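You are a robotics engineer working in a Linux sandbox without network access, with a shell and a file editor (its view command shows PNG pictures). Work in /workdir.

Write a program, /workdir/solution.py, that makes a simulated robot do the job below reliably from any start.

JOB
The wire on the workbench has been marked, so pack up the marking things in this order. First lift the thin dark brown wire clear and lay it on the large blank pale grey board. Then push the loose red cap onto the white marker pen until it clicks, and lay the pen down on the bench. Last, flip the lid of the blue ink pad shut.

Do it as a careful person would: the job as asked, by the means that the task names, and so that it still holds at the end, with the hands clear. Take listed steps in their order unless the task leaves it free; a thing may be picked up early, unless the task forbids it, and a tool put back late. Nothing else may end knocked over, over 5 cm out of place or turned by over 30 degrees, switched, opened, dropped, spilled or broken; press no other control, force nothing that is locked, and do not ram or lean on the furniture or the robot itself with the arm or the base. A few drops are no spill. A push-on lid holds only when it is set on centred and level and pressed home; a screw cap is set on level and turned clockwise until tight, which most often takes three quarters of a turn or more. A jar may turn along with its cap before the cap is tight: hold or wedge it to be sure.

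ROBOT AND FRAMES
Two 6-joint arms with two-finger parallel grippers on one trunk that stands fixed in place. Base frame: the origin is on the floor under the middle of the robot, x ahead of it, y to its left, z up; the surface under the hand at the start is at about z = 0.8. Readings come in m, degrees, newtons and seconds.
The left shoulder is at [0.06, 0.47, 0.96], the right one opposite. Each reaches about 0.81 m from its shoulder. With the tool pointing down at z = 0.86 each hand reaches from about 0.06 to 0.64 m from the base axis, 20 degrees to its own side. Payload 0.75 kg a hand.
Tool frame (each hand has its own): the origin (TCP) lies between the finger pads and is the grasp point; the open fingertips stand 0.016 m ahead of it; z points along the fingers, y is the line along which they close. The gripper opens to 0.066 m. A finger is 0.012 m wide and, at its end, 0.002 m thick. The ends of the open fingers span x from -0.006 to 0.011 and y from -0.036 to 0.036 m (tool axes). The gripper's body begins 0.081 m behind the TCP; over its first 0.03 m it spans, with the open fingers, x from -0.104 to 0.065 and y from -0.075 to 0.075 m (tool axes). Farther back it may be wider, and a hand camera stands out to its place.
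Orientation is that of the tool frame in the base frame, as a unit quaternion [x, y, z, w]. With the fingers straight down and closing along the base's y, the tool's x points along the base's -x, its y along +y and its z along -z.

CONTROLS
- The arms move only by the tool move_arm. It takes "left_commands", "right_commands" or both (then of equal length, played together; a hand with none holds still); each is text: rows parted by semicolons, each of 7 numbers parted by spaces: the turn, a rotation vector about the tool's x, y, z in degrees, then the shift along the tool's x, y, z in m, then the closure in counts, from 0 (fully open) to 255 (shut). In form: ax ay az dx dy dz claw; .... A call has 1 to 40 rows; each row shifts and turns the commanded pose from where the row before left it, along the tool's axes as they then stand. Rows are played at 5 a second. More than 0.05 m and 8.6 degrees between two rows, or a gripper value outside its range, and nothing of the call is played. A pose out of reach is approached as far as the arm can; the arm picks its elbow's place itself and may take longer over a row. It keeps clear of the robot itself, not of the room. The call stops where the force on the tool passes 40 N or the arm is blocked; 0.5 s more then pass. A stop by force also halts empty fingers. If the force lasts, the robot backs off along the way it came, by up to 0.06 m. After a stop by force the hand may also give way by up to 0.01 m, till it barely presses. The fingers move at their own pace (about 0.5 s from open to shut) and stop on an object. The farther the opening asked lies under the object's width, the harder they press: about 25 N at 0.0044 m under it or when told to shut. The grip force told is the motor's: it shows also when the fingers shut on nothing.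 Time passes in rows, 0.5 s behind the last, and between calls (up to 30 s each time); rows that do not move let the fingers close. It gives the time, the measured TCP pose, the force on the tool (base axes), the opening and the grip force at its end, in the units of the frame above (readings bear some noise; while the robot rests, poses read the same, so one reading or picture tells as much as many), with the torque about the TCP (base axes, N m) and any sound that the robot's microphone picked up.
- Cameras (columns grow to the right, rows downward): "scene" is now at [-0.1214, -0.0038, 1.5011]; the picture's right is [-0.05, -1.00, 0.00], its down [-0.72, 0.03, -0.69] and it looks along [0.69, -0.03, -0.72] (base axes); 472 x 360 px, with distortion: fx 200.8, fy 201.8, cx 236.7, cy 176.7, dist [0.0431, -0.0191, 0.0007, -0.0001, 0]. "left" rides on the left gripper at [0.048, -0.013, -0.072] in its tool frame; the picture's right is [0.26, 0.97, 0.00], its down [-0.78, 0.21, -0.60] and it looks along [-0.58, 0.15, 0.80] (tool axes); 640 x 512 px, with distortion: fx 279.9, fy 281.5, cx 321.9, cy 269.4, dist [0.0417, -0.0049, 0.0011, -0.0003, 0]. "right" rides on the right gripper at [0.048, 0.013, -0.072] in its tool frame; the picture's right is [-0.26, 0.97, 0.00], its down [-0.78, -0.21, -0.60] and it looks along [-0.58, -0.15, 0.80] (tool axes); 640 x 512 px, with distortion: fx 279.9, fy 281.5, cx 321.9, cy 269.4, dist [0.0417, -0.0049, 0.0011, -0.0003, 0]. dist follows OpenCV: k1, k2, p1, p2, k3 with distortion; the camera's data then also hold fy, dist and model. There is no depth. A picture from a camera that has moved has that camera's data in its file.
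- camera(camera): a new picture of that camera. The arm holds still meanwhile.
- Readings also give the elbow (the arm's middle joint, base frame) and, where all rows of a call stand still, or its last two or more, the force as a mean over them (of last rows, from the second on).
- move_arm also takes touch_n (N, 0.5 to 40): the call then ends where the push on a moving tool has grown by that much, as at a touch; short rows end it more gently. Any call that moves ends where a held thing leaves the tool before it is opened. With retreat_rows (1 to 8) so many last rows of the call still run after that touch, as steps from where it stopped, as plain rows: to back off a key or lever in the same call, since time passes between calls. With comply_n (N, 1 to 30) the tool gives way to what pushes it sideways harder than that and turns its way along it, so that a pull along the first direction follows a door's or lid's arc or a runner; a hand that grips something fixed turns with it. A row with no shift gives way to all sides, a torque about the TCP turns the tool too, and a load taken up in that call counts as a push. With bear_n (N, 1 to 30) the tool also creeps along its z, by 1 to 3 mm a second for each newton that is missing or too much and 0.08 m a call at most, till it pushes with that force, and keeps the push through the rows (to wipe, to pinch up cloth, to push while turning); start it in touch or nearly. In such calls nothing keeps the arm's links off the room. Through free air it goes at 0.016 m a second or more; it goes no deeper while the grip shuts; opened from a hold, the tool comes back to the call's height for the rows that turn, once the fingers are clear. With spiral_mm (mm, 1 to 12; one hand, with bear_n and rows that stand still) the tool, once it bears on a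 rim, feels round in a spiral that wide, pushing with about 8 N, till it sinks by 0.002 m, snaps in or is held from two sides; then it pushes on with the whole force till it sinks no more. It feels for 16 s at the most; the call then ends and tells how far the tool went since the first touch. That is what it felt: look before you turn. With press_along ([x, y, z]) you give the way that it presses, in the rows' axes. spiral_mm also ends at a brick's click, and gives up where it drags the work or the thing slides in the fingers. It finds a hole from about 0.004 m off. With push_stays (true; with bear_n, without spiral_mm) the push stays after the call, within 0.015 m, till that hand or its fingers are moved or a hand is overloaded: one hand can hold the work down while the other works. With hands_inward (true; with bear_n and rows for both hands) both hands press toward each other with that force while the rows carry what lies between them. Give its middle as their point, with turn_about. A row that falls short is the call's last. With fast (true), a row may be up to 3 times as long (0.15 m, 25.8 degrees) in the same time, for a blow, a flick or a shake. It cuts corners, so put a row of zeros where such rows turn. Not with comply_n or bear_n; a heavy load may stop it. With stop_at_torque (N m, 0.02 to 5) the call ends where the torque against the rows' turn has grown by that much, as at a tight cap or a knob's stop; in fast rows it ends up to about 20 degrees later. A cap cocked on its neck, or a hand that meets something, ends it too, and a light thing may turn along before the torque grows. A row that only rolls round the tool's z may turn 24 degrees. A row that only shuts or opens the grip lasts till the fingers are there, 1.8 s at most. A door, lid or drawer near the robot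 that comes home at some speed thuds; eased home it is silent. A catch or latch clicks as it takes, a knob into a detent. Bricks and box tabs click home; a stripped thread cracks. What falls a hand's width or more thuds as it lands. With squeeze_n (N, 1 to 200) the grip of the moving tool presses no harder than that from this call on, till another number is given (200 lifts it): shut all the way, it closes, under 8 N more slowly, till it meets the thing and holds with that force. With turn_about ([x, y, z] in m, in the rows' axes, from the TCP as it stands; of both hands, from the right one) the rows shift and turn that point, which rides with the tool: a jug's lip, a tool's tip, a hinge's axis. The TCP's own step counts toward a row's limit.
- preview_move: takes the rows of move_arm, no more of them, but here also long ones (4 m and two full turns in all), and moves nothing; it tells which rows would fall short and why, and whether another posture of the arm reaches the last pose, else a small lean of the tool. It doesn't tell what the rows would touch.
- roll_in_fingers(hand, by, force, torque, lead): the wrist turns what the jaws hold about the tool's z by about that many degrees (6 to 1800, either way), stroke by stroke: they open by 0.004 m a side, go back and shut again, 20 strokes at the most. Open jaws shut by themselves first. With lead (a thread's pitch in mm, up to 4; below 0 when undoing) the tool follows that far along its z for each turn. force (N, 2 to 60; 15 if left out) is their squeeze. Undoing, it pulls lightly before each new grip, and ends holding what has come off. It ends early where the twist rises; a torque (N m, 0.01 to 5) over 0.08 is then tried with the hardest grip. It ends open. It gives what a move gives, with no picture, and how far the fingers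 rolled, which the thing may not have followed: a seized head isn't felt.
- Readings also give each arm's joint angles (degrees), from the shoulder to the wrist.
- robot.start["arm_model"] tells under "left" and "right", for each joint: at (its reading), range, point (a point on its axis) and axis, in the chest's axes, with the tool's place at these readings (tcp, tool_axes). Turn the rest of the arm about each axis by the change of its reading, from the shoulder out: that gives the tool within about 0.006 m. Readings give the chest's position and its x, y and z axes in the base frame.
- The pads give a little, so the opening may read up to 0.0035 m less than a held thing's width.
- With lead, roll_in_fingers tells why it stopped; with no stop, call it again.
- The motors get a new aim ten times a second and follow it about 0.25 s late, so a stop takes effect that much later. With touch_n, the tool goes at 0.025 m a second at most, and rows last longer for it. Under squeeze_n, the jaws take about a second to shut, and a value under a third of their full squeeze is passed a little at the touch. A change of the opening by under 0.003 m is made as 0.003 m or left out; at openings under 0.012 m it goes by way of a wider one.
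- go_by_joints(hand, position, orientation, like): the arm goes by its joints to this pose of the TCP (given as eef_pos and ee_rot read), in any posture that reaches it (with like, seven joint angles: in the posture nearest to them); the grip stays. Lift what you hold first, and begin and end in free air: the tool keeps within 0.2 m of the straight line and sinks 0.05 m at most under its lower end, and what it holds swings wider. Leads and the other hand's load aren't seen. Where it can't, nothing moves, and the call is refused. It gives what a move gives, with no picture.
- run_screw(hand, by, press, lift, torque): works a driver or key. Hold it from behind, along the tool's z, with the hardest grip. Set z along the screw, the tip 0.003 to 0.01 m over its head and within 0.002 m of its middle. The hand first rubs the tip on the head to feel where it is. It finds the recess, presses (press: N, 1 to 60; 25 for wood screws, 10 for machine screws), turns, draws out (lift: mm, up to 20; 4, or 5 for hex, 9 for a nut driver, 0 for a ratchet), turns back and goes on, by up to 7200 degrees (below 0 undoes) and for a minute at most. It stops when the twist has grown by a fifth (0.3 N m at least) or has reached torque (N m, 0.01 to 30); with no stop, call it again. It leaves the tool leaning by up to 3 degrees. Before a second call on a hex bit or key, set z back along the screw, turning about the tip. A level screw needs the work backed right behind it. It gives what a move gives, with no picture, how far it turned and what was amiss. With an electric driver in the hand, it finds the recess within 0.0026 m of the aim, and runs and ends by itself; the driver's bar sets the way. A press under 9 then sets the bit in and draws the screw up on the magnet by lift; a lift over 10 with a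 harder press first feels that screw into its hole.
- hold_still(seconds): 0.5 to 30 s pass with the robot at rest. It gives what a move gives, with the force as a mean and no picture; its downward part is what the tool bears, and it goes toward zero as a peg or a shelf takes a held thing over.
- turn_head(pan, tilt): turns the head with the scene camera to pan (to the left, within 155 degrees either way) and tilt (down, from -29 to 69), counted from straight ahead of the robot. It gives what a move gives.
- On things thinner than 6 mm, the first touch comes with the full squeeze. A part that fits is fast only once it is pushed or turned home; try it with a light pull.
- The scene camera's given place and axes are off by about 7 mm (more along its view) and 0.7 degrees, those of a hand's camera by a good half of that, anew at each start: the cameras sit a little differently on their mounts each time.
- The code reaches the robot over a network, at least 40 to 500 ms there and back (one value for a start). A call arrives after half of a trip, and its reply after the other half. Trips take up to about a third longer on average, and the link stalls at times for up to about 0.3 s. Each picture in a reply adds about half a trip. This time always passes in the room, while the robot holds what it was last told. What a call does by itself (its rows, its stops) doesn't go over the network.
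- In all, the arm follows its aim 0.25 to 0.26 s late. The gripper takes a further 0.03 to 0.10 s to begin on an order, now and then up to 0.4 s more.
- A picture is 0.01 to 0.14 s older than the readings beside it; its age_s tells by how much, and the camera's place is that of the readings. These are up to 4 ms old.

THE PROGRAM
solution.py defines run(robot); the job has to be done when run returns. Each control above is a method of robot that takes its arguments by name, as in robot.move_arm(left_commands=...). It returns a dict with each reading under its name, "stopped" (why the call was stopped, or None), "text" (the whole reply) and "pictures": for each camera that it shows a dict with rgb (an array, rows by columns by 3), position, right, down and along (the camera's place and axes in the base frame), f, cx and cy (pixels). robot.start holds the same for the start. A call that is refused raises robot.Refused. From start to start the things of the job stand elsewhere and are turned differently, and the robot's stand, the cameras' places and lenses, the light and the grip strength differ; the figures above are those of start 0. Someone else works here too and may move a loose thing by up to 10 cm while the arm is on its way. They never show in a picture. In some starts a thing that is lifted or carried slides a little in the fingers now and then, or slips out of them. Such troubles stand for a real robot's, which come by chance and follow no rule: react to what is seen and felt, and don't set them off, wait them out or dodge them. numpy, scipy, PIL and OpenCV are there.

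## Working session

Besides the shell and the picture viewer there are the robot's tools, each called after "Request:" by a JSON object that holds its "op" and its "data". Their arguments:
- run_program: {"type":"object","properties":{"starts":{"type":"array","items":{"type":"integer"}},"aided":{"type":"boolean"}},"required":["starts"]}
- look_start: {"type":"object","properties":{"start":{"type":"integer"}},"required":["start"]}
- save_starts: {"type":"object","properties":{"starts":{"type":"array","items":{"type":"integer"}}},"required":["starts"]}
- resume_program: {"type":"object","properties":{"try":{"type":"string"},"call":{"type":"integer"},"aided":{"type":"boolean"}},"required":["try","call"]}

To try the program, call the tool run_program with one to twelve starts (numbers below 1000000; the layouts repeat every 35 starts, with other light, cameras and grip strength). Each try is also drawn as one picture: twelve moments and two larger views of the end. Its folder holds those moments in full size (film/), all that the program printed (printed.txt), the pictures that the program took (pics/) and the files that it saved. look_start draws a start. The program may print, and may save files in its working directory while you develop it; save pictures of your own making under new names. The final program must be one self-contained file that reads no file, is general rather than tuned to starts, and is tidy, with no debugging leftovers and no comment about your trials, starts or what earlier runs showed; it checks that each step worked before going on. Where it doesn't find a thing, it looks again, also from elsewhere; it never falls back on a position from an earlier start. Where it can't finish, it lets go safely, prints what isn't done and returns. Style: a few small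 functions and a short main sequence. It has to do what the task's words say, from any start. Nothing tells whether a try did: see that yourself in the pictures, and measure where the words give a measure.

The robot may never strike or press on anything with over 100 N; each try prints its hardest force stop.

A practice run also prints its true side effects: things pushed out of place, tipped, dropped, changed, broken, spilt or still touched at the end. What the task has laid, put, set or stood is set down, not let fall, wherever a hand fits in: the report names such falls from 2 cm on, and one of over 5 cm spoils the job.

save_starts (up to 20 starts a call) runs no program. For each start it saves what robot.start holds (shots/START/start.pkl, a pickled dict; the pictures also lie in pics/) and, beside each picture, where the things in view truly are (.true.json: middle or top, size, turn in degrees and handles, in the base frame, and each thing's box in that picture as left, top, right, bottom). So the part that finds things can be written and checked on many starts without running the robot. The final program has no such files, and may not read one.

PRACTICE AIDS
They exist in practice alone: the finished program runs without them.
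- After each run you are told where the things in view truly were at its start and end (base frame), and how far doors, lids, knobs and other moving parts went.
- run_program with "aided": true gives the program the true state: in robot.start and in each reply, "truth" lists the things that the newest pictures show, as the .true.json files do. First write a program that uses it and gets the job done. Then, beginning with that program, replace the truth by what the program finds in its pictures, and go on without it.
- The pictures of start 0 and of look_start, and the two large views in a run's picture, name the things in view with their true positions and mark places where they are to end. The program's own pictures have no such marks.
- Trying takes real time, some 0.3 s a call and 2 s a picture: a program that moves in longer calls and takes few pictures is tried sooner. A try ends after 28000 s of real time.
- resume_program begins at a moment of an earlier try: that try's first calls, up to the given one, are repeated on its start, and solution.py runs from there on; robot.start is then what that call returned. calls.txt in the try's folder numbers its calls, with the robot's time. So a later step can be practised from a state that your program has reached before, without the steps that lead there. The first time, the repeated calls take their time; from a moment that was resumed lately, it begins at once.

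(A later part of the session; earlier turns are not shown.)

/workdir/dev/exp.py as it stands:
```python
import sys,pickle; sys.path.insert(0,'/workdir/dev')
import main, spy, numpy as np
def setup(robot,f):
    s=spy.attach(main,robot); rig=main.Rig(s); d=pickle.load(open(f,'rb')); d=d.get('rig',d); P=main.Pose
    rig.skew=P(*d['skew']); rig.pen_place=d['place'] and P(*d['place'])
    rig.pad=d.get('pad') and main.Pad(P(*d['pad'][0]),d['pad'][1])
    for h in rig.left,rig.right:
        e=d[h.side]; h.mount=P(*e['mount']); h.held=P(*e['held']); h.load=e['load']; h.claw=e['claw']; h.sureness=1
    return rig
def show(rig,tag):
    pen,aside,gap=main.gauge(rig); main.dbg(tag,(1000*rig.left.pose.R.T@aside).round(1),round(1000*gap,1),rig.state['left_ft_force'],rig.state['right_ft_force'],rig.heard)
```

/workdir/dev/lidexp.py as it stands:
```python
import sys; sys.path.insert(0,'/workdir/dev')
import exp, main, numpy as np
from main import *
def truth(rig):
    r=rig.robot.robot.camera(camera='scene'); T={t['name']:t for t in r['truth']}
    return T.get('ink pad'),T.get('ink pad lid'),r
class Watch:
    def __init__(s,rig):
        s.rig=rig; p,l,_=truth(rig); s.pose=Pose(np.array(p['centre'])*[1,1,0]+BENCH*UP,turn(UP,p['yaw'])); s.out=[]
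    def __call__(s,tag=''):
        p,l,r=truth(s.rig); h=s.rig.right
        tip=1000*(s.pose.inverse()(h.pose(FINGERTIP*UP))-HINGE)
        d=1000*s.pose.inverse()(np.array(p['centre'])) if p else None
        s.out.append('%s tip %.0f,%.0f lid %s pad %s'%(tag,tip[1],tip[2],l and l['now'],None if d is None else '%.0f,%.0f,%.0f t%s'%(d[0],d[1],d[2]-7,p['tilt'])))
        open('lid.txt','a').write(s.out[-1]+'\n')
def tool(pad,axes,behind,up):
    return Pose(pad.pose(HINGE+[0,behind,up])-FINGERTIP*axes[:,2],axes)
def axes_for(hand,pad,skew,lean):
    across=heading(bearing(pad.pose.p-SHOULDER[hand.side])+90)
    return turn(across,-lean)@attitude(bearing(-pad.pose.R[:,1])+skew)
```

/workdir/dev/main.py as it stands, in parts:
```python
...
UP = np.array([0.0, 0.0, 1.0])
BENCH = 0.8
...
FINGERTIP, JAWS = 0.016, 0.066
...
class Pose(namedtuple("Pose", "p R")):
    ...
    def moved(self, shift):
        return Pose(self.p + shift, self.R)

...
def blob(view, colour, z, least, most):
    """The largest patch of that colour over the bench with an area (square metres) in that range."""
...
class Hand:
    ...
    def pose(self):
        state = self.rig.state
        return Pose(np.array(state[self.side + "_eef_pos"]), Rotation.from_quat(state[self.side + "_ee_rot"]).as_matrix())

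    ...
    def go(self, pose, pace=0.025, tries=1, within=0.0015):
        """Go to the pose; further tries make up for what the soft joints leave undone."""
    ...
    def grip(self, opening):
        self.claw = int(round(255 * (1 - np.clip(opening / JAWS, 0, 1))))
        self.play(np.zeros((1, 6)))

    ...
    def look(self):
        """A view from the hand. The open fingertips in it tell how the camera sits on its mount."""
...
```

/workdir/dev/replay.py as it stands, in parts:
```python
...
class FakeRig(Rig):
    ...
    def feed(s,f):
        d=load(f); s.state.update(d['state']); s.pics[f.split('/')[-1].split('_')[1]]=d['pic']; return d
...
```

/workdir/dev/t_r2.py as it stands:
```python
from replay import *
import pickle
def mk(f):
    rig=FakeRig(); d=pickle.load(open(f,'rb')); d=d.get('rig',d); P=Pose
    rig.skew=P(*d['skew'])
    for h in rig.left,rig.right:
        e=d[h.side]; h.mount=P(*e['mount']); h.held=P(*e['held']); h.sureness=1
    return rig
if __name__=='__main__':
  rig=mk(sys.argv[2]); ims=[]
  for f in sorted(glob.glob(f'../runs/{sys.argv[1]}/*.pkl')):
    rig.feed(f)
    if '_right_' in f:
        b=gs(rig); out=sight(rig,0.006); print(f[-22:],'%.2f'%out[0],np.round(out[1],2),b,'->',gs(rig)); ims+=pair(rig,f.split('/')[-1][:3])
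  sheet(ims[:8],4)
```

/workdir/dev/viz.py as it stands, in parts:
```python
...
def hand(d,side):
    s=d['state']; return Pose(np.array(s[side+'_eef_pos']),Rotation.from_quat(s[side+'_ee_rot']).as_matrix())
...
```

Request:
{"op": "run_program", "data": {"starts": [234,243,223,211,213,222,228,241,240,212,235,224], "aided": true}}

```text
start 234: the program ran to its end; ended at 134 s after 78 calls; force stops 1, the hardest at 40 N; side effects: none; picture: runs/029_start234/film.png
truly, at the start (base frame, m): brown wire middle [0.524, -0.032, 0.803]; blank backing board middle [0.62, 0.275, 0.801], turned 39.0 degrees; marker pen middle [0.299, -0.18, 0.809], turned -90.0 degrees; ink pad lid middle [0.618, -0.298, 0.84], turned to 110.1 degrees (shut 0.0, open 179.0); marker cap middle [0.33, -0.05, 0.82], turned -90.0 degrees; staple gun middle [0.426, -0.466, 0.811], turned -73.0 degrees; staple gun lever middle [0.382, -0.468, 0.811], turned to -0.0 degrees (shut 0.0, open 26.0); staple magazine middle [0.462, -0.486, 0.811], slid to 0.0003 (shut 0.0, open 0.09); ink pad middle [0.573, -0.329, 0.807], turned -55.0 degrees; board offcut middle [0.493, -0.483, 0.801], turned -90.0 degrees; magazine catch middle [0.456, -0.529, 0.811], turned to -0.0 degrees (shut 0.0, open 28.0); board offcut middle [0.419, -0.593, 0.776], turned -90.0 degrees; packing tape roll middle [0.411, -0.638, 0.799], turned -90.0 degrees; moulding chip middle [0.458, -0.625, 0.777], turned -90.0 degrees; staple box middle [0.563, -0.618, 0.789], turned 179.0 degrees; moulding length middle [0.665, -0.549, 0.782], turned -1.0 degrees
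truly, at the end (base frame, m): brown wire middle [0.524, -0.032, 0.803]; blank backing board middle [0.62, 0.275, 0.801], turned 39.0 degrees; marker pen middle [0.299, -0.18, 0.809], turned -90.0 degrees; ink pad lid middle [0.566, -0.332, 0.814], turned to -0.0 degrees (shut 0.0, open 179.0); staple gun lever middle [0.382, -0.468, 0.811], turned to -0.0 degrees (shut 0.0, open 26.0); staple gun middle [0.426, -0.466, 0.811], turned -73.0 degrees; magazine catch middle [0.456, -0.529, 0.811], turned to -0.0 degrees (shut 0.0, open 28.0); staple magazine middle [0.462, -0.486, 0.811], slid to 0.0003 (shut 0.0, open 0.09); packing tape roll middle [0.411, -0.638, 0.799], turned -90.0 degrees; board offcut middle [0.419, -0.593, 0.776], turned -90.0 degrees; board offcut middle [0.493, -0.483, 0.801], turned -90.0 degrees; staple box middle [0.563, -0.618, 0.789], turned 179.0 degrees; ink pad middle [0.566, -0.332, 0.807], turned -54.0 degrees; foam board strip middle [0.463, -0.773, 0.777], turned -37.0 degrees; foam board strip middle [0.457, -0.789, 0.782], turned -37.0 degrees; foam board strip middle [0.422, -0.81, 0.782], turned -37.0 degrees
truly, parts that move: ink pad lid turns from 0 (shut) to 179 (open) degrees: 110.1 at the start, -0 to 110.1 on the way, -0 at the end; staple gun lever turns from 0 (shut) to 26 (open) degrees: -0 at the start, -0 to -0 on the way, -0 at the end; staple magazine slides from 0 (shut) to 90 (open) mm: 0.3 at the start, 0.3 to 0.3 on the way, 0.3 at the end; magazine catch turns from 0 (shut) to 28 (open) degrees: -0 at the start, -0 to -0 on the way, -0 at the end
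Stopped: the hand doesn't get to the ink pad. Not done: shutting the ink pad.

start 243: the program ran to its end; ended at 59 s after 43 calls; force stops 0; side effects: none; picture: runs/029_start243/film.png
truly, at the start (base frame, m): brown wire middle [0.524, -0.082, 0.803]; blank backing board middle [0.55, 0.233, 0.801], turned 23.0 degrees; marker pen middle [0.299, -0.23, 0.809], turned -90.0 degrees; ink pad lid middle [0.634, -0.298, 0.84], turned to 110.1 degrees (shut 0.0, open 179.0); marker cap middle [0.33, -0.1, 0.82], turned -90.0 degrees; staple gun middle [0.426, -0.516, 0.811], turned -73.0 degrees; staple gun lever middle [0.382, -0.518, 0.811], turned to -0.0 degrees (shut 0.0, open 26.0); ink pad middle [0.584, -0.275, 0.807], turned -114.0 degrees; staple magazine middle [0.462, -0.536, 0.811], slid to 0.0003 (shut 0.0, open 0.09); magazine catch middle [0.456, -0.579, 0.811], turned to -0.0 degrees (shut 0.0, open 28.0); board offcut middle [0.419, -0.643, 0.776], turned -90.0 degrees; packing tape roll middle [0.411, -0.688, 0.799], turned -90.0 degrees; moulding chip middle [0.458, -0.675, 0.777], turned -90.0 degrees
truly, at the end (base frame, m): brown wire middle [0.524, -0.082, 0.803]; blank backing board middle [0.55, 0.233, 0.801], turned 23.0 degrees; marker pen middle [0.299, -0.23, 0.809], turned -90.0 degrees; ink pad lid middle [0.579, -0.275, 0.814], turned to -0.0 degrees (shut 0.0, open 179.0); staple gun lever middle [0.382, -0.518, 0.811], turned to -0.0 degrees (shut 0.0, open 26.0); staple gun middle [0.426, -0.516, 0.811], turned -73.0 degrees; staple magazine middle [0.462, -0.536, 0.811], slid to 0.0003 (shut 0.0, open 0.09); magazine catch middle [0.456, -0.579, 0.811], turned to -0.0 degrees (shut 0.0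, open 28.0); board offcut middle [0.493, -0.533, 0.801], turned -90.0 degrees; board offcut middle [0.419, -0.643, 0.776], turned -90.0 degrees; packing tape roll middle [0.411, -0.688, 0.799], turned -90.0 degrees; moulding chip middle [0.458, -0.675, 0.777], turned -90.0 degrees; staple box middle [0.563, -0.668, 0.789], turned 179.0 degrees; ink pad middle [0.579, -0.275, 0.807], turned -117.0 degrees; foam board strip middle [0.463, -0.823, 0.777], turned -37.0 degrees; marker cap middle [0.33, -0.1, 0.82], turned -90.0 degrees
truly, parts that move: ink pad lid turns from 0 (shut) to 179 (open) degrees: 110.1 at the start, -0 to 110.1 on the way, -0 at the end; staple gun lever turns from 0 (shut) to 26 (open) degrees: -0 at the start, -0 to -0 on the way, -0 at the end; staple magazine slides from 0 (shut) to 90 (open) mm: 0.3 at the start, 0.3 to 0.3 on the way, 0.3 at the end; magazine catch turns from 0 (shut) to 28 (open) degrees: -0 at the start, -0 to -0 on the way, -0 at the end

start 223: the program ran to its end; ended at 57 s after 40 calls; force stops 1, the hardest at 40 N; side effects: none; picture: runs/029_start223/film.png
truly, at the start (base frame, m): brown wire middle [0.524, -0.032, 0.803]; blank backing board middle [0.415, 0.315, 0.801], turned 115.0 degrees; marker pen middle [0.299, -0.18, 0.809], turned -90.0 degrees; ink pad lid middle [0.631, -0.331, 0.84], turned to 110.1 degrees (shut 0.0, open 179.0); marker cap middle [0.33, -0.05, 0.82], turned -90.0 degrees; staple gun lever middle [0.382, -0.468, 0.811], turned to -0.0 degrees (shut 0.0, open 26.0); staple gun middle [0.426, -0.466, 0.811], turned -73.0 degrees; magazine catch middle [0.456, -0.529, 0.811], turned to -0.0 degrees (shut 0.0, open 28.0); board offcut middle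 [0.493, -0.483, 0.801], turned -90.0 degrees; ink pad middle [0.58, -0.312, 0.807], turned -110.0 degrees; board offcut middle [0.419, -0.593, 0.776], turned -90.0 degrees; packing tape roll middle [0.411, -0.638, 0.799], turned -90.0 degrees; staple box middle [0.563, -0.618, 0.789], turned 179.0 degrees
truly, at the end (base frame, m): brown wire middle [0.524, -0.032, 0.803]; blank backing board middle [0.415, 0.315, 0.801], turned 115.0 degrees; marker pen middle [0.299, -0.18, 0.809], turned -90.0 degrees; ink pad lid middle [0.576, -0.312, 0.814], turned to -0.0 degrees (shut 0.0, open 179.0); staple gun lever middle [0.382, -0.468, 0.811], turned to -0.0 degrees (shut 0.0, open 26.0); staple gun middle [0.426, -0.466, 0.811], turned -73.0 degrees; magazine catch middle [0.456, -0.529, 0.811], turned to -0.0 degrees (shut 0.0, open 28.0); staple magazine middle [0.462, -0.486, 0.811], slid to 0.0003 (shut 0.0, open 0.09); packing tape roll middle [0.411, -0.638, 0.799], turned -90.0 degrees; board offcut middle [0.419, -0.593, 0.776], turned -90.0 degrees; board offcut middle [0.493, -0.483, 0.801], turned -90.0 degrees; staple box middle [0.563, -0.618, 0.789], turned 179.0 degrees; ink pad middle [0.576, -0.312, 0.807], turned -112.0 degrees; foam board strip middle [0.463, -0.773, 0.777], turned -37.0 degrees; foam board strip middle [0.457, -0.789, 0.782], turned -37.0 degrees; foam board strip middle [0.422, -0.81, 0.782], turned -37.0 degrees
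truly, parts that move: ink pad lid turns from 0 (shut) to 179 (open) degrees: 110.1 at the start, -0 to 110.1 on the way, -0 at the end; staple gun lever turns from 0 (shut) to 26 (open) degrees: -0 at the start, -0 to -0 on the way, -0 at the end; magazine catch turns from 0 (shut) to 28 (open) degrees: -0 at the start, -0 to -0 on the way, -0 at the end; staple magazine slides from 0 (shut) to 90 (open) mm: 0.3 at the start, 0.3 to 0.3 on the way, 0.3 at the end

start 211: the program ran to its end; ended at 56 s after 42 calls; force stops 0; side effects: none; picture: runs/029_start211/film.png
truly, at the start (base frame, m): brown wire middle [0.524, -0.032, 0.803]; blank backing board middle [0.41, 0.256, 0.801], turned -159.0 degrees; marker pen middle [0.299, -0.18, 0.809], turned -90.0 degrees; ink pad lid middle [0.583, -0.218, 0.84], turned to 110.1 degrees (shut 0.0, open 179.0); marker cap middle [0.33, -0.05, 0.82], turned -90.0 degrees; staple gun middle [0.426, -0.466, 0.811], turned -73.0 degrees; staple gun lever middle [0.382, -0.468, 0.811], turned to -0.0 degrees (shut 0.0, open 26.0); ink pad middle [0.553, -0.264, 0.807], turned -33.0 degrees; magazine catch middle [0.456, -0.529, 0.811], turned to -0.0 degrees (shut 0.0, open 28.0)
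truly, at the end (base frame, m): brown wire middle [0.524, -0.032, 0.803]; blank backing board middle [0.41, 0.256, 0.801], turned -159.0 degrees; marker pen middle [0.299, -0.18, 0.809], turned -90.0 degrees; ink pad lid middle [0.547, -0.268, 0.814], turned to -0.0 degrees (shut 0.0, open 179.0); staple gun lever middle [0.382, -0.468, 0.811], turned to -0.0 degrees (shut 0.0, open 26.0); staple gun middle [0.426, -0.466, 0.811], turned -73.0 degrees; magazine catch middle [0.456, -0.529, 0.811], turned to -0.0 degrees (shut 0.0, open 28.0); staple magazine middle [0.462, -0.486, 0.811], slid to 0.0003 (shut 0.0, open 0.09); packing tape roll middle [0.411, -0.638, 0.799], turned -90.0 degrees; board offcut middle [0.419, -0.593, 0.776], turned -90.0 degrees; board offcut middle [0.493, -0.483, 0.801], turned -90.0 degrees; staple box middle [0.563, -0.618, 0.789], turned 179.0 degrees; foam board strip middle [0.463, -0.773, 0.777], turned -37.0 degrees; ink pad middle [0.547, -0.268, 0.807], turned -31.0 degrees; foam board strip middle [0.457, -0.789, 0.782], turned -37.0 degrees; foam board strip middle [0.422, -0.81, 0.782], turned -37.0 degrees
truly, parts that move: ink pad lid turns from 0 (shut) to 179 (open) degrees: 110.1 at the start, -0 to 110.1 on the way, -0 at the end; staple gun lever turns from 0 (shut) to 26 (open) degrees: -0 at the start, -0 to -0 on the way, -0 at the end; magazine catch turns from 0 (shut) to 28 (open) degrees: -0 at the start, -0 to -0 on the way, -0 at the end; staple magazine slides from 0 (shut) to 90 (open) mm: 0.3 at the start, 0.3 to 0.3 on the way, 0.3 at the end

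start 213: the program ran to its end; ended at 64 s after 46 calls; force stops 0; side effects: none; picture: runs/029_start213/film.png
truly, at the start (base frame, m): brown wire middle [0.524, -0.032, 0.803]; blank backing board middle [0.503, 0.234, 0.801], turned -158.0 degrees; marker pen middle [0.299, -0.18, 0.809], turned -90.0 degrees; ink pad lid middle [0.624, -0.306, 0.84], turned to 110.1 degrees (shut 0.0, open 179.0); marker cap middle [0.33, -0.05, 0.82], turned -90.0 degrees; staple gun lever middle [0.382, -0.468, 0.811], turned to -0.0 degrees (shut 0.0, open 26.0); staple gun middle [0.426, -0.466, 0.811], turned -73.0 degrees; magazine catch middle [0.456, -0.529, 0.811], turned to -0.0 degrees (shut 0.0, open 28.0); board offcut middle [0.493, -0.483, 0.801], turned -90.0 degrees; ink pad middle [0.6, -0.355, 0.807], turned -26.0 degrees; board offcut middle [0.419, -0.593, 0.776], turned -90.0 degrees; packing tape roll middle [0.411, -0.638, 0.799], turned -90.0 degrees; moulding chip middle [0.458, -0.625, 0.777], turned -90.0 degrees; staple box middle [0.563, -0.618, 0.789], turned 179.0 degrees
truly, at the end (base frame, m): brown wire middle [0.524, -0.032, 0.803]; blank backing board middle [0.503, 0.234, 0.801], turned -158.0 degrees; marker pen middle [0.299, -0.18, 0.809], turned -90.0 degrees; ink pad lid middle [0.597, -0.357, 0.814], turned to -0.0 degrees (shut 0.0, open 179.0); staple gun lever middle [0.382, -0.468, 0.811], turned to -0.0 degrees (shut 0.0, open 26.0); staple gun middle [0.426, -0.466, 0.811], turned -73.0 degrees; magazine catch middle [0.456, -0.529, 0.811], turned to -0.0 degrees (shut 0.0, open 28.0); staple magazine middle [0.462, -0.486, 0.811], slid to 0.0003 (shut 0.0, open 0.09); packing tape roll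 middle [0.411, -0.638, 0.799], turned -90.0 degrees; board offcut middle [0.419, -0.593, 0.776], turned -90.0 degrees; board offcut middle [0.493, -0.483, 0.801], turned -90.0 degrees; staple box middle [0.563, -0.618, 0.789], turned 179.0 degrees; ink pad middle [0.597, -0.357, 0.807], turned -26.0 degrees; foam board strip middle [0.463, -0.773, 0.777], turned -37.0 degrees; foam board strip middle [0.457, -0.789, 0.782], turned -37.0 degrees; foam board strip middle [0.422, -0.81, 0.782], turned -37.0 degrees
truly, parts that move: ink pad lid turns from 0 (shut) to 179 (open) degrees: 110.1 at the start, -0 to 110.1 on the way, -0 at the end; staple gun lever turns from 0 (shut) to 26 (open) degrees: -0 at the start, -0 to -0 on the way, -0 at the end; magazine catch turns from 0 (shut) to 28 (open) degrees: -0 at the start, -0 to -0 on the way, -0 at the end; staple magazine slides from 0 (shut) to 90 (open) mm: 0.3 at the start, 0.3 to 0.3 on the way, 0.3 at the end

start 222: the program ran to its end; ended at 56 s after 43 calls; force stops 0; side effects: none; picture: runs/029_start222/film.png
truly, at the start (base frame, m): brown wire middle [0.524, -0.032, 0.803]; blank backing board middle [0.417, 0.272, 0.801], turned -114.0 degrees; marker pen middle [0.299, -0.18, 0.809], turned -90.0 degrees; ink pad lid middle [0.558, -0.182, 0.84], turned to 110.1 degrees (shut 0.0, open 179.0); marker cap middle [0.33, -0.05, 0.82], turned -90.0 degrees; ink pad middle [0.532, -0.23, 0.807], turned -28.0 degrees; staple gun middle [0.426, -0.466, 0.811], turned -73.0 degrees; staple gun lever middle [0.382, -0.468, 0.811], turned to -0.0 degrees (shut 0.0, open 26.0); staple magazine middle [0.462, -0.486, 0.811], slid to 0.0003 (shut 0.0, open 0.09); magazine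 catch middle [0.456, -0.529, 0.811], turned to -0.0 degrees (shut 0.0, open 28.0)
truly, at the end (base frame, m): brown wire middle [0.524, -0.032, 0.803]; blank backing board middle [0.417, 0.272, 0.801], turned -114.0 degrees; marker pen middle [0.299, -0.18, 0.809], turned -90.0 degrees; ink pad lid middle [0.527, -0.235, 0.814], turned to -0.0 degrees (shut 0.0, open 179.0); staple gun lever middle [0.382, -0.468, 0.811], turned to -0.0 degrees (shut 0.0, open 26.0); staple gun middle [0.426, -0.466, 0.811], turned -73.0 degrees; magazine catch middle [0.456, -0.529, 0.811], turned to -0.0 degrees (shut 0.0, open 28.0); staple magazine middle [0.462, -0.486, 0.811], slid to 0.0003 (shut 0.0, open 0.09); packing tape roll middle [0.411, -0.638, 0.799], turned -90.0 degrees; board offcut middle [0.419, -0.593, 0.776], turned -90.0 degrees; board offcut middle [0.493, -0.483, 0.801], turned -90.0 degrees; staple box middle [0.563, -0.618, 0.789], turned 179.0 degrees; foam board strip middle [0.463, -0.773, 0.777], turned -37.0 degrees; foam board strip middle [0.457, -0.789, 0.782], turned -37.0 degrees; foam board strip middle [0.422, -0.81, 0.782], turned -37.0 degrees; ink pad middle [0.527, -0.235, 0.807], turned -27.0 degrees
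truly, parts that move: ink pad lid turns from 0 (shut) to 179 (open) degrees: 110.1 at the start, -0 to 110.1 on the way, -0 at the end; staple gun lever turns from 0 (shut) to 26 (open) degrees: -0 at the start, -0 to -0 on the way, -0 at the end; staple magazine slides from 0 (shut) to 90 (open) mm: 0.3 at the start, 0.3 to 0.3 on the way, 0.3 at the end; magazine catch turns from 0 (shut) to 28 (open) degrees: -0 at the start, -0 to -0 on the way, -0 at the end

start 228: the program ran to its end; ended at 55 s after 42 calls; force stops 0; side effects: none; picture: runs/029_start228/film.png
truly, at the start (base frame, m): brown wire middle [0.524, -0.032, 0.803]; blank backing board middle [0.443, 0.27, 0.801], turned -113.0 degrees; marker pen middle [0.299, -0.18, 0.809], turned -90.0 degrees; ink pad lid middle [0.605, -0.301, 0.84], turned to 110.1 degrees (shut 0.0, open 179.0); marker cap middle [0.33, -0.05, 0.82], turned -90.0 degrees; staple gun middle [0.426, -0.466, 0.811], turned -73.0 degrees; staple gun lever middle [0.382, -0.468, 0.811], turned to -0.0 degrees (shut 0.0, open 26.0); staple magazine middle [0.462, -0.486, 0.811], slid to 0.0003 (shut 0.0, open 0.09); magazine catch middle [0.456, -0.529, 0.811], turned to -0.0 degrees (shut 0.0, open 28.0); board offcut middle [0.493, -0.483, 0.801], turned -90.0 degrees; ink pad middle [0.576, -0.347, 0.807], turned -32.0 degrees; board offcut middle [0.419, -0.593, 0.776], turned -90.0 degrees; packing tape roll middle [0.411, -0.638, 0.799], turned -90.0 degrees; moulding chip middle [0.458, -0.625, 0.777], turned -90.0 degrees; staple box middle [0.563, -0.618, 0.789], turned 179.0 degrees
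truly, at the end (base frame, m): brown wire middle [0.524, -0.032, 0.803]; blank backing board middle [0.443, 0.27, 0.801], turned -113.0 degrees; marker pen middle [0.299, -0.18, 0.809], turned -90.0 degrees; ink pad lid middle [0.571, -0.349, 0.814], turned to -0.0 degrees (shut 0.0, open 179.0); staple gun lever middle [0.382, -0.468, 0.811], turned to -0.0 degrees (shut 0.0, open 26.0); staple gun middle [0.426, -0.466, 0.811], turned -73.0 degrees; magazine catch middle [0.456, -0.529, 0.811], turned to -0.0 degrees (shut 0.0, open 28.0); staple magazine middle [0.462, -0.486, 0.811], slid to 0.0003 (shut 0.0, open 0.09); packing tape roll middle [0.411, -0.638, 0.799], turned -90.0 degrees; board offcut middle [0.419, -0.593, 0.776], turned -90.0 degrees; board offcut middle [0.493, -0.483, 0.801], turned -90.0 degrees; staple box middle [0.563, -0.618, 0.789], turned 179.0 degrees; ink pad middle [0.571, -0.349, 0.807], turned -31.0 degrees; foam board strip middle [0.463, -0.773, 0.777], turned -37.0 degrees; foam board strip middle [0.457, -0.789, 0.782], turned -37.0 degrees; foam board strip middle [0.422, -0.81, 0.782], turned -37.0 degrees
truly, parts that move: ink pad lid turns from 0 (shut) to 179 (open) degrees: 110.1 at the start, -0 to 110.1 on the way, -0 at the end; staple gun lever turns from 0 (shut) to 26 (open) degrees: -0 at the start, -0 to -0 on the way, -0 at the end; staple magazine slides from 0 (shut) to 90 (open) mm: 0.3 at the start, 0.3 to 0.3 on the way, 0.3 at the end; magazine catch turns from 0 (shut) to 28 (open) degrees: -0 at the start, -0 to -0 on the way, -0 at the end

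start 241: the program ran to its end; ended at 54 s after 45 calls; force stops 0; side effects: none; picture: runs/029_start241/film.png
truly, at the start (base frame, m): brown wire middle [0.524, 0.018, 0.803]; blank backing board middle [0.636, 0.311, 0.801], turned -129.0 degrees; marker pen middle [0.299, -0.13, 0.809], turned -90.0 degrees; ink pad lid middle [0.481, -0.132, 0.84], turned to 110.1 degrees (shut 0.0, open 179.0); marker cap middle [0.33, 0.0, 0.82], turned -90.0 degrees; ink pad middle [0.517, -0.173, 0.807], turned 42.0 degrees; staple gun middle [0.426, -0.416, 0.811], turned -73.0 degrees; staple gun lever middle [0.382, -0.418, 0.811], turned to -0.0 degrees (shut 0.0, open 26.0); magazine catch middle [0.456, -0.479, 0.811], turned to -0.0 degrees (shut 0.0, open 28.0); board offcut middle [0.419, -0.543, 0.776], turned -90.0 degrees
truly, at the end (base frame, m): brown wire middle [0.524, 0.018, 0.803]; blank backing board middle [0.636, 0.311, 0.801], turned -129.0 degrees; marker pen middle [0.299, -0.13, 0.809], turned -90.0 degrees; ink pad lid middle [0.52, -0.175, 0.814], turned to -0.0 degrees (shut 0.0, open 179.0); staple gun lever middle [0.382, -0.418, 0.811], turned to -0.0 degrees (shut 0.0, open 26.0); staple gun middle [0.426, -0.416, 0.811], turned -73.0 degrees; packing tape roll middle [0.411, -0.588, 0.799], turned -90.0 degrees; magazine catch middle [0.456, -0.479, 0.811], turned to -0.0 degrees (shut 0.0, open 28.0); staple magazine middle [0.462, -0.436, 0.811], slid to 0.0003 (shut 0.0, open 0.09); board offcut middle [0.419, -0.543, 0.776], turned -90.0 degrees; board offcut middle [0.493, -0.433, 0.801], turned -90.0 degrees; staple box middle [0.563, -0.568, 0.789], turned 179.0 degrees; foam board strip middle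 [0.463, -0.723, 0.777], turned -37.0 degrees; foam board strip middle [0.422, -0.76, 0.782], turned -37.0 degrees; foam board strip middle [0.457, -0.739, 0.782], turned -37.0 degrees; foam board strip middle [0.443, -0.758, 0.777], turned -37.0 degrees
truly, parts that move: ink pad lid turns from 0 (shut) to 179 (open) degrees: 110.1 at the start, -0 to 110.1 on the way, -0 at the end; staple gun lever turns from 0 (shut) to 26 (open) degrees: -0 at the start, -0 to -0 on the way, -0 at the end; magazine catch turns from 0 (shut) to 28 (open) degrees: -0 at the start, -0 to -0 on the way, -0 at the end; staple magazine slides from 0 (shut) to 90 (open) mm: 0.3 at the start, 0.3 to 0.3 on the way, 0.3 at the end

start 240: the program ran to its end; ended at 62 s after 49 calls; force stops 1, the hardest at 41 N; side effects: none; picture: runs/029_start240/film.png
truly, at the start (base frame, m): brown wire middle [0.524, -0.032, 0.803]; blank backing board middle [0.443, 0.31, 0.801], turned -55.0 degrees; marker pen middle [0.299, -0.18, 0.809], turned -90.0 degrees; ink pad lid middle [0.559, -0.402, 0.84], turned to 110.1 degrees (shut 0.0, open 179.0); marker cap middle [0.33, -0.05, 0.82], turned -90.0 degrees; staple gun middle [0.426, -0.466, 0.811], turned -73.0 degrees; staple gun lever middle [0.382, -0.468, 0.811], turned to -0.0 degrees (shut 0.0, open 26.0); board offcut middle [0.493, -0.483, 0.801], turned -90.0 degrees; magazine catch middle [0.456, -0.529, 0.811], turned to -0.0 degrees (shut 0.0, open 28.0); ink pad middle [0.579, -0.351, 0.807], turned 159.0 degrees; board offcut middle [0.419, -0.593, 0.776], turned -90.0 degrees; packing tape roll middle [0.411, -0.638, 0.799], turned -90.0 degrees; moulding chip middle [0.458, -0.625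, 0.777], turned -90.0 degrees; staple box middle [0.563, -0.618, 0.789], turned 179.0 degrees; moulding length middle [0.665, -0.549, 0.782], turned -1.0 degrees
truly, at the end (base frame, m): brown wire middle [0.524, -0.032, 0.803]; blank backing board middle [0.443, 0.31, 0.801], turned -55.0 degrees; marker pen middle [0.299, -0.18, 0.809], turned -90.0 degrees; ink pad lid middle [0.578, -0.348, 0.814], turned to -0.0 degrees (shut 0.0, open 179.0); staple gun lever middle [0.382, -0.468, 0.811], turned to -0.0 degrees (shut 0.0, open 26.0); staple gun middle [0.426, -0.466, 0.811], turned -73.0 degrees; magazine catch middle [0.456, -0.529, 0.811], turned to -0.0 degrees (shut 0.0, open 28.0); staple magazine middle [0.462, -0.486, 0.811], slid to 0.0003 (shut 0.0, open 0.09); packing tape roll middle [0.411, -0.638, 0.799], turned -90.0 degrees; board offcut middle [0.419, -0.593, 0.776], turned -90.0 degrees; board offcut middle [0.493, -0.483, 0.801], turned -90.0 degrees; staple box middle [0.563, -0.618, 0.789], turned 179.0 degrees; ink pad middle [0.578, -0.348, 0.807], turned 159.0 degrees; foam board strip middle [0.463, -0.773, 0.777], turned -37.0 degrees; foam board strip middle [0.457, -0.789, 0.782], turned -37.0 degrees; foam board strip middle [0.422, -0.81, 0.782], turned -37.0 degrees
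truly, parts that move: ink pad lid turns from 0 (shut) to 179 (open) degrees: 110.1 at the start, -0 to 110.1 on the way, -0 at the end; staple gun lever turns from 0 (shut) to 26 (open) degrees: -0 at the start, -0 to -0 on the way, -0 at the end; magazine catch turns from 0 (shut) to 28 (open) degrees: -0 at the start, -0 to -0 on the way, -0 at the end; staple magazine slides from 0 (shut) to 90 (open) mm: 0.3 at the start, 0.3 to 0.3 on the way, 0.3 at the end

start 212: the program ran to its end; ended at 66 s after 41 calls; force stops 0; side effects: none; picture: runs/029_start212/film.png
truly, at the start (base frame, m): brown wire middle [0.575, 0.018, 0.804]; blank backing board middle [0.527, 0.292, 0.801], turned 42.0 degrees; marker pen middle [0.349, -0.13, 0.809], turned -90.0 degrees; ink pad lid middle [0.513, -0.09, 0.84], turned to 110.1 degrees (shut 0.0, open 179.0); staple gun middle [0.476, -0.416, 0.811], turned -73.0 degrees; staple gun lever middle [0.432, -0.418, 0.811], turned to -0.0 degrees (shut 0.0, open 26.0); marker cap middle [0.38, 0.0, 0.82], turned -90.0 degrees; ink pad middle [0.564, -0.108, 0.807], turned 71.0 degrees; magazine catch middle [0.506, -0.479, 0.811], turned to -0.0 degrees (shut 0.0, open 28.0); board offcut middle [0.469, -0.543, 0.776], turned -90.0 degrees; packing tape roll middle [0.461, -0.588, 0.799], turned -90.0 degrees; moulding chip middle [0.508, -0.575, 0.777], turned -90.0 degrees
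truly, at the end (base frame, m): brown wire middle [0.574, 0.017, 0.804]; blank backing board middle [0.527, 0.292, 0.801], turned 42.0 degrees; marker pen middle [0.349, -0.13, 0.809], turned -90.0 degrees; ink pad lid middle [0.564, -0.11, 0.817], turned to 3.6 degrees (shut 0.0, open 179.0); staple gun lever middle [0.432, -0.418, 0.811], turned to -0.0 degrees (shut 0.0, open 26.0); packing tape roll middle [0.461, -0.588, 0.799], turned -90.0 degrees; staple gun middle [0.476, -0.416, 0.811], turned -73.0 degrees; magazine catch middle [0.506, -0.479, 0.811], turned to -0.0 degrees (shut 0.0, open 28.0); board offcut middle [0.469, -0.543, 0.776], turned -90.0 degrees; staple magazine middle [0.512, -0.436, 0.811], slid to 0.0003 (shut 0.0, open 0.09); board offcut middle [0.543, -0.433, 0.801], turned -90.0 degrees; foam board strip middle [0.472, -0.76, 0.782], turned -37.0 degrees; foam board strip middle [0.513, -0.723, 0.777], turned -37.0 degrees; foam board strip middle [0.507, -0.739, 0.782], turned -37.0 degrees; mug middle [0.154, -0.774, 0.745], turned 175.0 degrees; staple box middle [0.613, -0.568, 0.789], turned 179.0 degrees
truly, parts that move: ink pad lid turns from 0 (shut) to 179 (open) degrees: 110.1 at the start, -0 to 110.1 on the way, 3.6 at the end; staple gun lever turns from 0 (shut) to 26 (open) degrees: -0 at the start, -0 to -0 on the way, -0 at the end; magazine catch turns from 0 (shut) to 28 (open) degrees: -0 at the start, -0 to -0 on the way, -0 at the end; staple magazine slides from 0 (shut) to 90 (open) mm: 0.3 at the start, 0.3 to 0.3 on the way, 0.3 at the end

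start 235: the program ran to its end; ended at 73 s after 44 calls; force stops 0; side effects: none; picture: runs/029_start235/film.png
truly, at the start (base frame, m): brown wire middle [0.524, -0.032, 0.803]; blank backing board middle [0.531, 0.279, 0.801], turned -30.0 degrees; marker pen middle [0.299, -0.18, 0.809], turned -90.0 degrees; ink pad lid middle [0.492, -0.141, 0.84], turned to 110.1 degrees (shut 0.0, open 179.0); marker cap middle [0.33, -0.05, 0.82], turned -90.0 degrees; ink pad middle [0.439, -0.154, 0.807], turned -76.0 degrees; staple gun middle [0.426, -0.466, 0.811], turned -73.0 degrees; staple gun lever middle [0.382, -0.468, 0.811], turned to -0.0 degrees (shut 0.0, open 26.0); staple magazine middle [0.462, -0.486, 0.811], slid to 0.0003 (shut 0.0, open 0.09)
truly, at the end (base frame, m): brown wire middle [0.524, -0.032, 0.803]; blank backing board middle [0.531, 0.279, 0.801], turned -30.0 degrees; marker pen middle [0.299, -0.18, 0.809], turned -90.0 degrees; ink pad lid middle [0.435, -0.157, 0.814], turned to -0.0 degrees (shut 0.0, open 179.0); staple gun lever middle [0.382, -0.468, 0.811], turned to -0.0 degrees (shut 0.0, open 26.0); staple gun middle [0.426, -0.466, 0.811], turned -73.0 degrees; magazine catch middle [0.456, -0.529, 0.811], turned to -0.0 degrees (shut 0.0, open 28.0); staple magazine middle [0.462, -0.486, 0.811], slid to 0.0003 (shut 0.0, open 0.09); packing tape roll middle [0.411, -0.638, 0.799], turned -90.0 degrees; board offcut middle [0.419, -0.593, 0.776], turned -90.0 degrees; board offcut middle [0.493, -0.483, 0.801], turned -90.0 degrees; staple box middle [0.563, -0.618, 0.789], turned 179.0 degrees; foam board strip middle [0.463, -0.773, 0.777], turned -37.0 degrees; foam board strip middle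 [0.457, -0.789, 0.782], turned -37.0 degrees; foam board strip middle [0.422, -0.81, 0.782], turned -37.0 degrees; foam board strip middle [0.443, -0.808, 0.777], turned -37.0 degrees
truly, parts that move: ink pad lid turns from 0 (shut) to 179 (open) degrees: 110.1 at the start, -0 to 110.1 on the way, -0 at the end; staple gun lever turns from 0 (shut) to 26 (open) degrees: -0 at the start, -0 to -0 on the way, -0 at the end; staple magazine slides from 0 (shut) to 90 (open) mm: 0.3 at the start, 0.3 to 0.3 on the way, 0.3 at the end; magazine catch turns from 0 (shut) to 28 (open) degrees: -0 at the start, -0 to -0 on the way, -0 at the end

start 224: the program ran to its end; ended at 162 s after 114 calls; force stops 0; side effects: none; picture: runs/029_start224/film.png
truly, at the start (base frame, m): brown wire middle [0.524, -0.082, 0.803]; blank backing board middle [0.612, 0.223, 0.801], turned -18.0 degrees; marker pen middle [0.299, -0.23, 0.809], turned -90.0 degrees; ink pad lid middle [0.575, -0.337, 0.84], turned to 110.1 degrees (shut 0.0, open 179.0); marker cap middle [0.33, -0.1, 0.82], turned -90.0 degrees; staple gun middle [0.426, -0.516, 0.811], turned -73.0 degrees; ink pad middle [0.521, -0.337, 0.807], turned -90.0 degrees; staple gun lever middle [0.382, -0.518, 0.811], turned to -0.0 degrees (shut 0.0, open 26.0); staple magazine middle [0.462, -0.536, 0.811], slid to 0.0003 (shut 0.0, open 0.09); magazine catch middle [0.456, -0.579, 0.811], turned to -0.0 degrees (shut 0.0, open 28.0)
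truly, at the end (base frame, m): brown wire middle [0.524, -0.082, 0.803]; blank backing board middle [0.612, 0.223, 0.801], turned -18.0 degrees; marker pen middle [0.299, -0.23, 0.809], turned -90.0 degrees; ink pad lid middle [0.503, -0.341, 0.814], turned to -0.0 degrees (shut 0.0, open 179.0); staple gun lever middle [0.382, -0.518, 0.811], turned to -0.0 degrees (shut 0.0, open 26.0); staple gun middle [0.426, -0.516, 0.811], turned -73.0 degrees; staple magazine middle [0.462, -0.536, 0.811], slid to 0.0003 (shut 0.0, open 0.09); magazine catch middle [0.456, -0.579, 0.811], turned to -0.0 degrees (shut 0.0, open 28.0); board offcut middle [0.493, -0.533, 0.801], turned -90.0 degrees; board offcut middle [0.419, -0.643, 0.776], turned -90.0 degrees; packing tape roll middle [0.411, -0.688, 0.799], turned -90.0 degrees; ink pad middle [0.503, -0.341, 0.807], turned -91.0 degrees; staple box middle [0.563, -0.668, 0.789], turned 179.0 degrees; foam board strip middle [0.463, -0.823, 0.777], turned -37.0 degrees; board offcut middle [0.087, -0.745, 0.701], turned -90.0 degrees; marker cap middle [0.33, -0.1, 0.82], turned -90.0 degrees
truly, parts that move: ink pad lid turns from 0 (shut) to 179 (open) degrees: 110.1 at the start, -0 to 110.1 on the way, -0 at the end; staple gun lever turns from 0 (shut) to 26 (open) degrees: -0 at the start, -0 to -0 on the way, -0 at the end; staple magazine slides from 0 (shut) to 90 (open) mm: 0.3 at the start, 0.3 to 0.3 on the way, 0.3 at the end; magazine catch turns from 0 (shut) to 28 (open) degrees: -0 at the start, -0 to -0 on the way, -0 at the end
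```

```bash
cd /workdir; for s in 234 223 240; do echo == $s; grep -B3 -A2 STOP runs/029_start$s/log.txt | cut -c1-170; done; echo; for s in 234 224 212; do echo == $s; grep -E 'lid height|find_pad' runs/029_start$s/log.txt | cut -c1-100 | uniq | head -12; done; echo; tail -26 runs/029_start212/log.txt | cut -c1-130
```

```text
== 234
#15 t22.5 attempt/shut_lid/go  R [ 0.6794 -0.2518  0.9174] F[-16.  -5.  -1.] o0.0000 g26 
#16 t23.7 attempt/shut_lid/go  R [ 0.6816 -0.2506  0.9239] F[-10.  -3.  -1.] o0.0000 g25 
#17 t25.9 attempt/shut_lid/go  R [ 0.6765 -0.252   0.8479] F[35. 13. -0.] o0.0000 g26 
#18 t27.4 attempt/shut_lid/go  R [ 0.6781 -0.2528  0.8416] F[-29. -11.  -1.] o0.0099 g0 STOP stopped in row 1 (right hand): the force on the tool passed its limit at 40 N
      >> stops so far: 1, the hardest at 40 N
      >> stopped in row 1 (right hand): the force on the tool passed its limit at 40 N (the readings are from after the stop); the commanded pose is now the measured one
== 223
#15 t18.7 attempt/shut_lid/grip  R [ 0.5821 -0.3337  0.9361] F[-4. -2.  2.] o0.0000 g22 
#16 t20.8 attempt/shut_lid/go  R [ 0.7046 -0.3502  0.9218] F[-27.  -4.  -4.] o0.0000 g21 
#17 t22.6 attempt/shut_lid/go  R [ 0.7031 -0.3515  0.8375] F[37.  7. -2.] o0.0000 g21 
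#18 t23.6 attempt/shut_lid/go  R [ 0.7038 -0.351   0.842 ] F[-30.  -5.  -0.] o0.0000 g0 STOP stopped in row 1 (right hand): the force on the tool passed its limit at 40 N
      >> stops so far: 1, the hardest at 40 N
      >> stopped in row 1 (right hand): the force on the tool passed its limit at 40 N (the readings are from after the stop); the commanded pose is now the measured one
== 240
#3 PIC 1 right calibrate/look
    * mount right 0.4691 [p[ 0.006   0.0088 -0.005 ] z[-0.003 -0.     1.   ]]
   REFUSED go_by_joints calibrate/travel it found no way there; nothing moved
#4 t5.0 calibrate/travel/go  R [ 0.3718 -0.1364  0.9623] F[14. 14.  1.] o0.0660 g0 STOP stopped in row 5 (right hand): the force on the tool passed its limit at 41 N (the
      >> stops so far: 1, the hardest at 41 N
      >> stopped in row 5 (right hand): the force on the tool passed its limit at 41 N (the readings are from after the stop) (hand on the other arm); the commanded pose 

== 234
    * find_pad 0.7951 0.4475 [p[ 0.5677 -0.3221  0.8   ] z[0. 0. 1.]] -50.0000 110 {'centre': [0.573
    * find_pad 0.9251 0.4485 [p[ 0.5711 -0.3251  0.8   ] z[0. 0. 1.]] -56.0000 110 {'centre': [0.573
    * find_pad 0.9479 0.5150 [p[ 0.5725 -0.3263  0.8   ] z[0. 0. 1.]] -56.0000 110 {'centre': [0.573
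    * find_pad 0.6889 0.0320 [p[ 0.5392 -0.3275  0.8   ] z[0. 0. 1.]] -140.0000 70 {'centre': [0.566
    * lid height 0.0204
    * find_pad 0.6095 0.0941 [p[ 0.5524 -0.3276  0.8   ] z[0. 0. 1.]] -42.0000 70 {'centre': [0.566,
    * find_pad 0.6895 0.0941 [p[ 0.5524 -0.3276  0.8   ] z[0. 0. 1.]] -42.0000 70 {'centre': [0.566,
    * find_pad 0.8287 0.0063 [p[ 0.5605 -0.329   0.8   ] z[0. 0. 1.]] -54.0000 70 {'centre': [0.566,
    * find_pad 0.4926 0.0837 [p[ 0.5579 -0.322   0.8   ] z[0. 0. 1.]] -20.0000 70 {'centre': [0.566,
    * find_pad 0.6826 0.0919 [p[ 0.5503 -0.3273  0.8   ] z[0. 0. 1.]] -44.0000 70 {'centre': [0.566,
    * find_pad 0.8305 0.0064 [p[ 0.5603 -0.3301  0.8   ] z[0. 0. 1.]] -52.0000 70 {'centre': [0.566,
    * find_pad 0.5035 0.0819 [p[ 0.5586 -0.3217  0.8   ] z[0. 0. 1.]] -18.0000 70 {'centre': [0.566,
== 224
    * find_pad 0.8212 0.4132 [p[ 0.5201 -0.3359  0.8   ] z[0. 0. 1.]] -84.0000 110 {'centre': [0.521
    * find_pad 0.9345 0.4642 [p[ 0.5167 -0.3428  0.8   ] z[0. 0. 1.]] -86.0000 110 {'centre': [0.521
    * find_pad 0.9420 0.4788 [p[ 0.518  -0.3415  0.8   ] z[0. 0. 1.]] -88.0000 110 {'centre': [0.521
    * find_pad 0.5167 0.0395 [p[ 0.5031 -0.3381  0.8   ] z[0. 0. 1.]] -94.0000 30 {'centre': [0.515,
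    * lid height 0.0168
    * find_pad 0.7379 0.1030 [p[ 0.5064 -0.3315  0.8   ] z[0. 0. 1.]] -90.0000 30 {'centre': [0.515,
    * find_pad 0.4873 0.0528 [p[ 0.4992 -0.3392  0.8   ] z[0. 0. 1.]] -96.0000 30 {'centre': [0.515,
    * find_pad 0.7392 0.0930 [p[ 0.5072 -0.3314  0.8   ] z[0. 0. 1.]] -90.0000 30 {'centre': [0.515,
    * find_pad 0.5050 0.0504 [p[ 0.4999 -0.3392  0.8   ] z[0. 0. 1.]] -94.0000 30 {'centre': [0.515,
    * find_pad 0.6557 0.0193 [p[ 0.5072 -0.3418  0.8   ] z[0. 0. 1.]] -86.0000 30 {'centre': [0.515,
    * find_pad 0.5159 0.0404 [p[ 0.4964 -0.3396  0.8   ] z[0. 0. 1.]] -94.0000 30 {'centre': [0.509,
    * lid height 0.0166
== 212
    * find_pad 0.6991 0.5054 [p[ 0.5423 -0.0945  0.8   ] z[0. 0. 1.]] 76.0000 110 {'centre': [0.564,
    * find_pad 0.8487 0.5935 [p[ 0.5593 -0.1112  0.8   ] z[0. 0. 1.]] 68.0000 110 {'centre': [0.564,
    * find_pad 0.8863 0.4093 [p[ 0.563  -0.1081  0.8   ] z[0. 0. 1.]] 70.0000 110 {'centre': [0.564,
    * find_pad 0.9454 0.0146 [p[ 0.563  -0.1096  0.8   ] z[0. 0. 1.]] 70.0000 0 {'centre': [0.564, -
    * lid height 0.0165

    * tip [ 0. 25. 43.] [-0.  0. -1.]
#26 t38.3 attempt/shut_lid/go  R [ 0.5134 -0.0938  0.8747] F[-19. -16.  -2.] o0.0000 g22 
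    * tip [-0. 13. 51.] [ 0. -0.  0.]
#27 t39.6 attempt/shut_lid/go  R [ 0.5252 -0.0984  0.8786] F[-21. -16.  -2.] o0.0000 g22 
    * tip [-0.  0. 55.] [-0. -0. -1.]
#28 t41.3 attempt/shut_lid/go  R [ 0.5404 -0.1039  0.8819] F[-22. -16.  -2.] o0.0000 g23 
    * tip [ -0. -16.  58.] [ 1. -1.  0.]
#29 t42.7 attempt/shut_lid/go  R [ 0.5505 -0.1075  0.8745] F[-23. -15.  -2.] o0.0000 g22 
    * tip [ -0. -26.  51.] [ 0. -0.  1.]
#30 t44.2 attempt/shut_lid/go  R [ 0.559  -0.1111  0.8609] F[-22. -15.   0.] o0.0000 g22 
    * tip [ -1. -36.  37.] [-1. -1. -1.]
#31 t45.8 attempt/shut_lid/go  R [ 0.5679 -0.1127  0.8442] F[-24. -16.   1.] o0.0000 g22 
    * tip [  1. -44.  21.] [-0.  1. -1.]
#32 t48.0 shut_lid/touch_down/press  R [ 0.5712 -0.1117  0.834 ] F[-3. -2.  7.] o0.0000 g22 
#33 t50.1 shut_lid/touch_down/press  R [ 0.5715 -0.1112  0.8336] F[-6. -4.  8.] o0.0000 g22 
#34 t52.3 shut_lid/touch_down/press  R [ 0.5726 -0.1106  0.8334] F[3. 3. 9.] o0.0000 g22 
#35 t54.4 shut_lid/touch_down/press  R [ 0.5736 -0.1102  0.8328] F[-6. -4. 12.] o0.0000 g22 
#36 t55.5 shut_lid/touch_down/go  R [ 0.5739 -0.1102  0.8318] F[18. 13. 13.] o0.0000 g22 
#37 t57.7 attempt/shut_lid/go  R [ 0.5694 -0.1129  0.8877] F[-8. -5. -7.] o0.0000 g22 
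#38 t59.2 attempt/shut_lid/grip  R [ 0.5697 -0.1132  0.8914] F[-10.  -8.  -7.] o0.0660 g0 
#39 t60.8 attempt/shut_lid/go  R [ 0.57   -0.113   0.9672] F[-10.  -7.  -0.] o0.0660 g0 
#40 PIC 6 right attempt/shut_lid/look
    * find_pad 0.9454 0.0146 [p[ 0.563  -0.1096  0.8   ] z[0. 0. 1.]] 70.0000 0 {'centre': [0.564, -0.11, 0.807], 'yaw': 71.0, 'ti
    * stroke 0.7092 [p[ 0.4557 -0.0742  0.8435] z[ 0.21   0.151 -0.966]] [46. 39.  0. 75. -3. 52. 68.]
    * lid height 0.0165
#41 t65.7 withdraw/park/travel  R [ 0.2811 -0.4995  1.0166] F[13. -0.  5.] o0.0660 g0 
```

```bash
cd /workdir; cat > solution.py <<'E'
import sys; sys.path.insert(0,'/workdir/dev')
from lidexp import *
def run(robot):
    rig=exp.setup(robot,'/workdir/runs/029_start212/006_right_shut_lid.pkl'); hand=rig.right; hand.claw=255
    w=Watch(rig); w('35')
    hand.go(hand.pose.moved(0.002*UP)); w('36')
    hand.go(hand.pose.moved(0.09*UP),pace=0.015); w('37')
    hand.grip(JAWS); w('38')
E
ls runs/029_start212/*.pkl runs/029_start234/*.pkl | head -14 | cut -d/ -f2- | tr '\n' ' '
cd dev; cat > t_shut.py <<'E'
from t_r2 import *
ims=[]
for f in sys.argv[1:]:
    rig=mk(f); rig.feed(f); v=rig.right.look()
    m=blob(v,is_blue,BENCH+0.02,1.5e-3,0.025); im=np.uint8(v.rgb[...,::-1]).copy()
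    c,_=cv2.findContours(np.uint8(m),cv2.RETR_LIST,cv2.CHAIN_APPROX_NONE); cv2.drawContours(im,c,-1,(0,255,0),1); ims.append(im)
cv2.imwrite('m.png',np.hstack(ims))
E
python3 t_shut.py $(ls ../runs/029_start234/*shut_lid.pkl | head -1) $(ls ../runs/029_start224/*shut_lid.pkl | head -1)
```

```text
029_start212/001_right_calibrate.pkl 029_start212/002_left_calibrate.pkl 029_start212/003_scene_overview.pkl 029_start212/004_right_home_in.pkl 029_start212/005_right_home_in.pkl 029_start212/006_right_shut_lid.pkl 029_start234/001_right_calibrate.pkl 029_start234/002_left_calibrate.pkl 029_start234/003_scene_overview.pkl 029_start234/004_right_home_in.pkl 029_start234/005_right_home_in.pkl 029_start234/006_right_shut_lid.pkl 029_start234/007_scene_overview.pkl 029_start234/008_right_home_in.pkl 
```

Request:
{"op": "resume_program", "data": {"try": "029_start212", "call": 35, "aided": true}}

```text
start 212: the program ran to its end; ended at 63 s after 8 calls; force stops 0; side effects: none; picture: runs/030_start212/film.png
truly, at the start (base frame, m): brown wire middle [0.575, 0.018, 0.804]; blank backing board middle [0.527, 0.292, 0.801], turned 42.0 degrees; marker pen middle [0.349, -0.13, 0.809], turned -90.0 degrees; ink pad lid middle [0.513, -0.09, 0.84], turned to 110.1 degrees (shut 0.0, open 179.0); staple gun middle [0.476, -0.416, 0.811], turned -73.0 degrees; staple gun lever middle [0.432, -0.418, 0.811], turned to -0.0 degrees (shut 0.0, open 26.0); marker cap middle [0.38, 0.0, 0.82], turned -90.0 degrees; ink pad middle [0.564, -0.108, 0.807], turned 71.0 degrees; magazine catch middle [0.506, -0.479, 0.811], turned to -0.0 degrees (shut 0.0, open 28.0); board offcut middle [0.469, -0.543, 0.776], turned -90.0 degrees; packing tape roll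 middle [0.461, -0.588, 0.799], turned -90.0 degrees; moulding chip middle [0.508, -0.575, 0.777], turned -90.0 degrees
truly, at the end (base frame, m): brown wire middle [0.58, 0.021, 0.803]; blank backing board middle [0.527, 0.292, 0.801], turned 42.0 degrees; marker pen middle [0.349, -0.13, 0.809], turned -90.0 degrees; ink pad lid middle [0.564, -0.109, 0.814], turned to -0.0 degrees (shut 0.0, open 179.0); ink pad middle [0.564, -0.109, 0.807], turned 71.0 degrees; marker cap middle [0.38, 0.0, 0.82], turned -90.0 degrees; staple gun middle [0.476, -0.416, 0.811], turned -73.0 degrees; staple gun lever middle [0.432, -0.418, 0.811], turned to -0.0 degrees (shut 0.0, open 26.0); moulding length middle [0.715, -0.499, 0.782], turned -1.0 degrees
truly, parts that move: ink pad lid turns from 0 (shut) to 179 (open) degrees: 110.1 at the start, -0 to 110.1 on the way, -0 at the end; staple gun lever turns from 0 (shut) to 26 (open) degrees: -0 at the start, -0 to -0 on the way, -0 at the end; magazine catch turns from 0 (shut) to 28 (open) degrees: -0 at the start, -0 to -0 on the way, -0 at the end
```

```bash
cd /workdir; cat runs/030*/lid.txt
```

```text
35 tip -45,9 lid 1.1 pad 0,0,0 t0
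36 tip -45,9 lid -0.0 pad 0,0,0 t0
37 tip -41,62 lid -0.0 pad -3,3,0 t0
38 tip -41,63 lid -0.0 pad -3,3,0 t0
```

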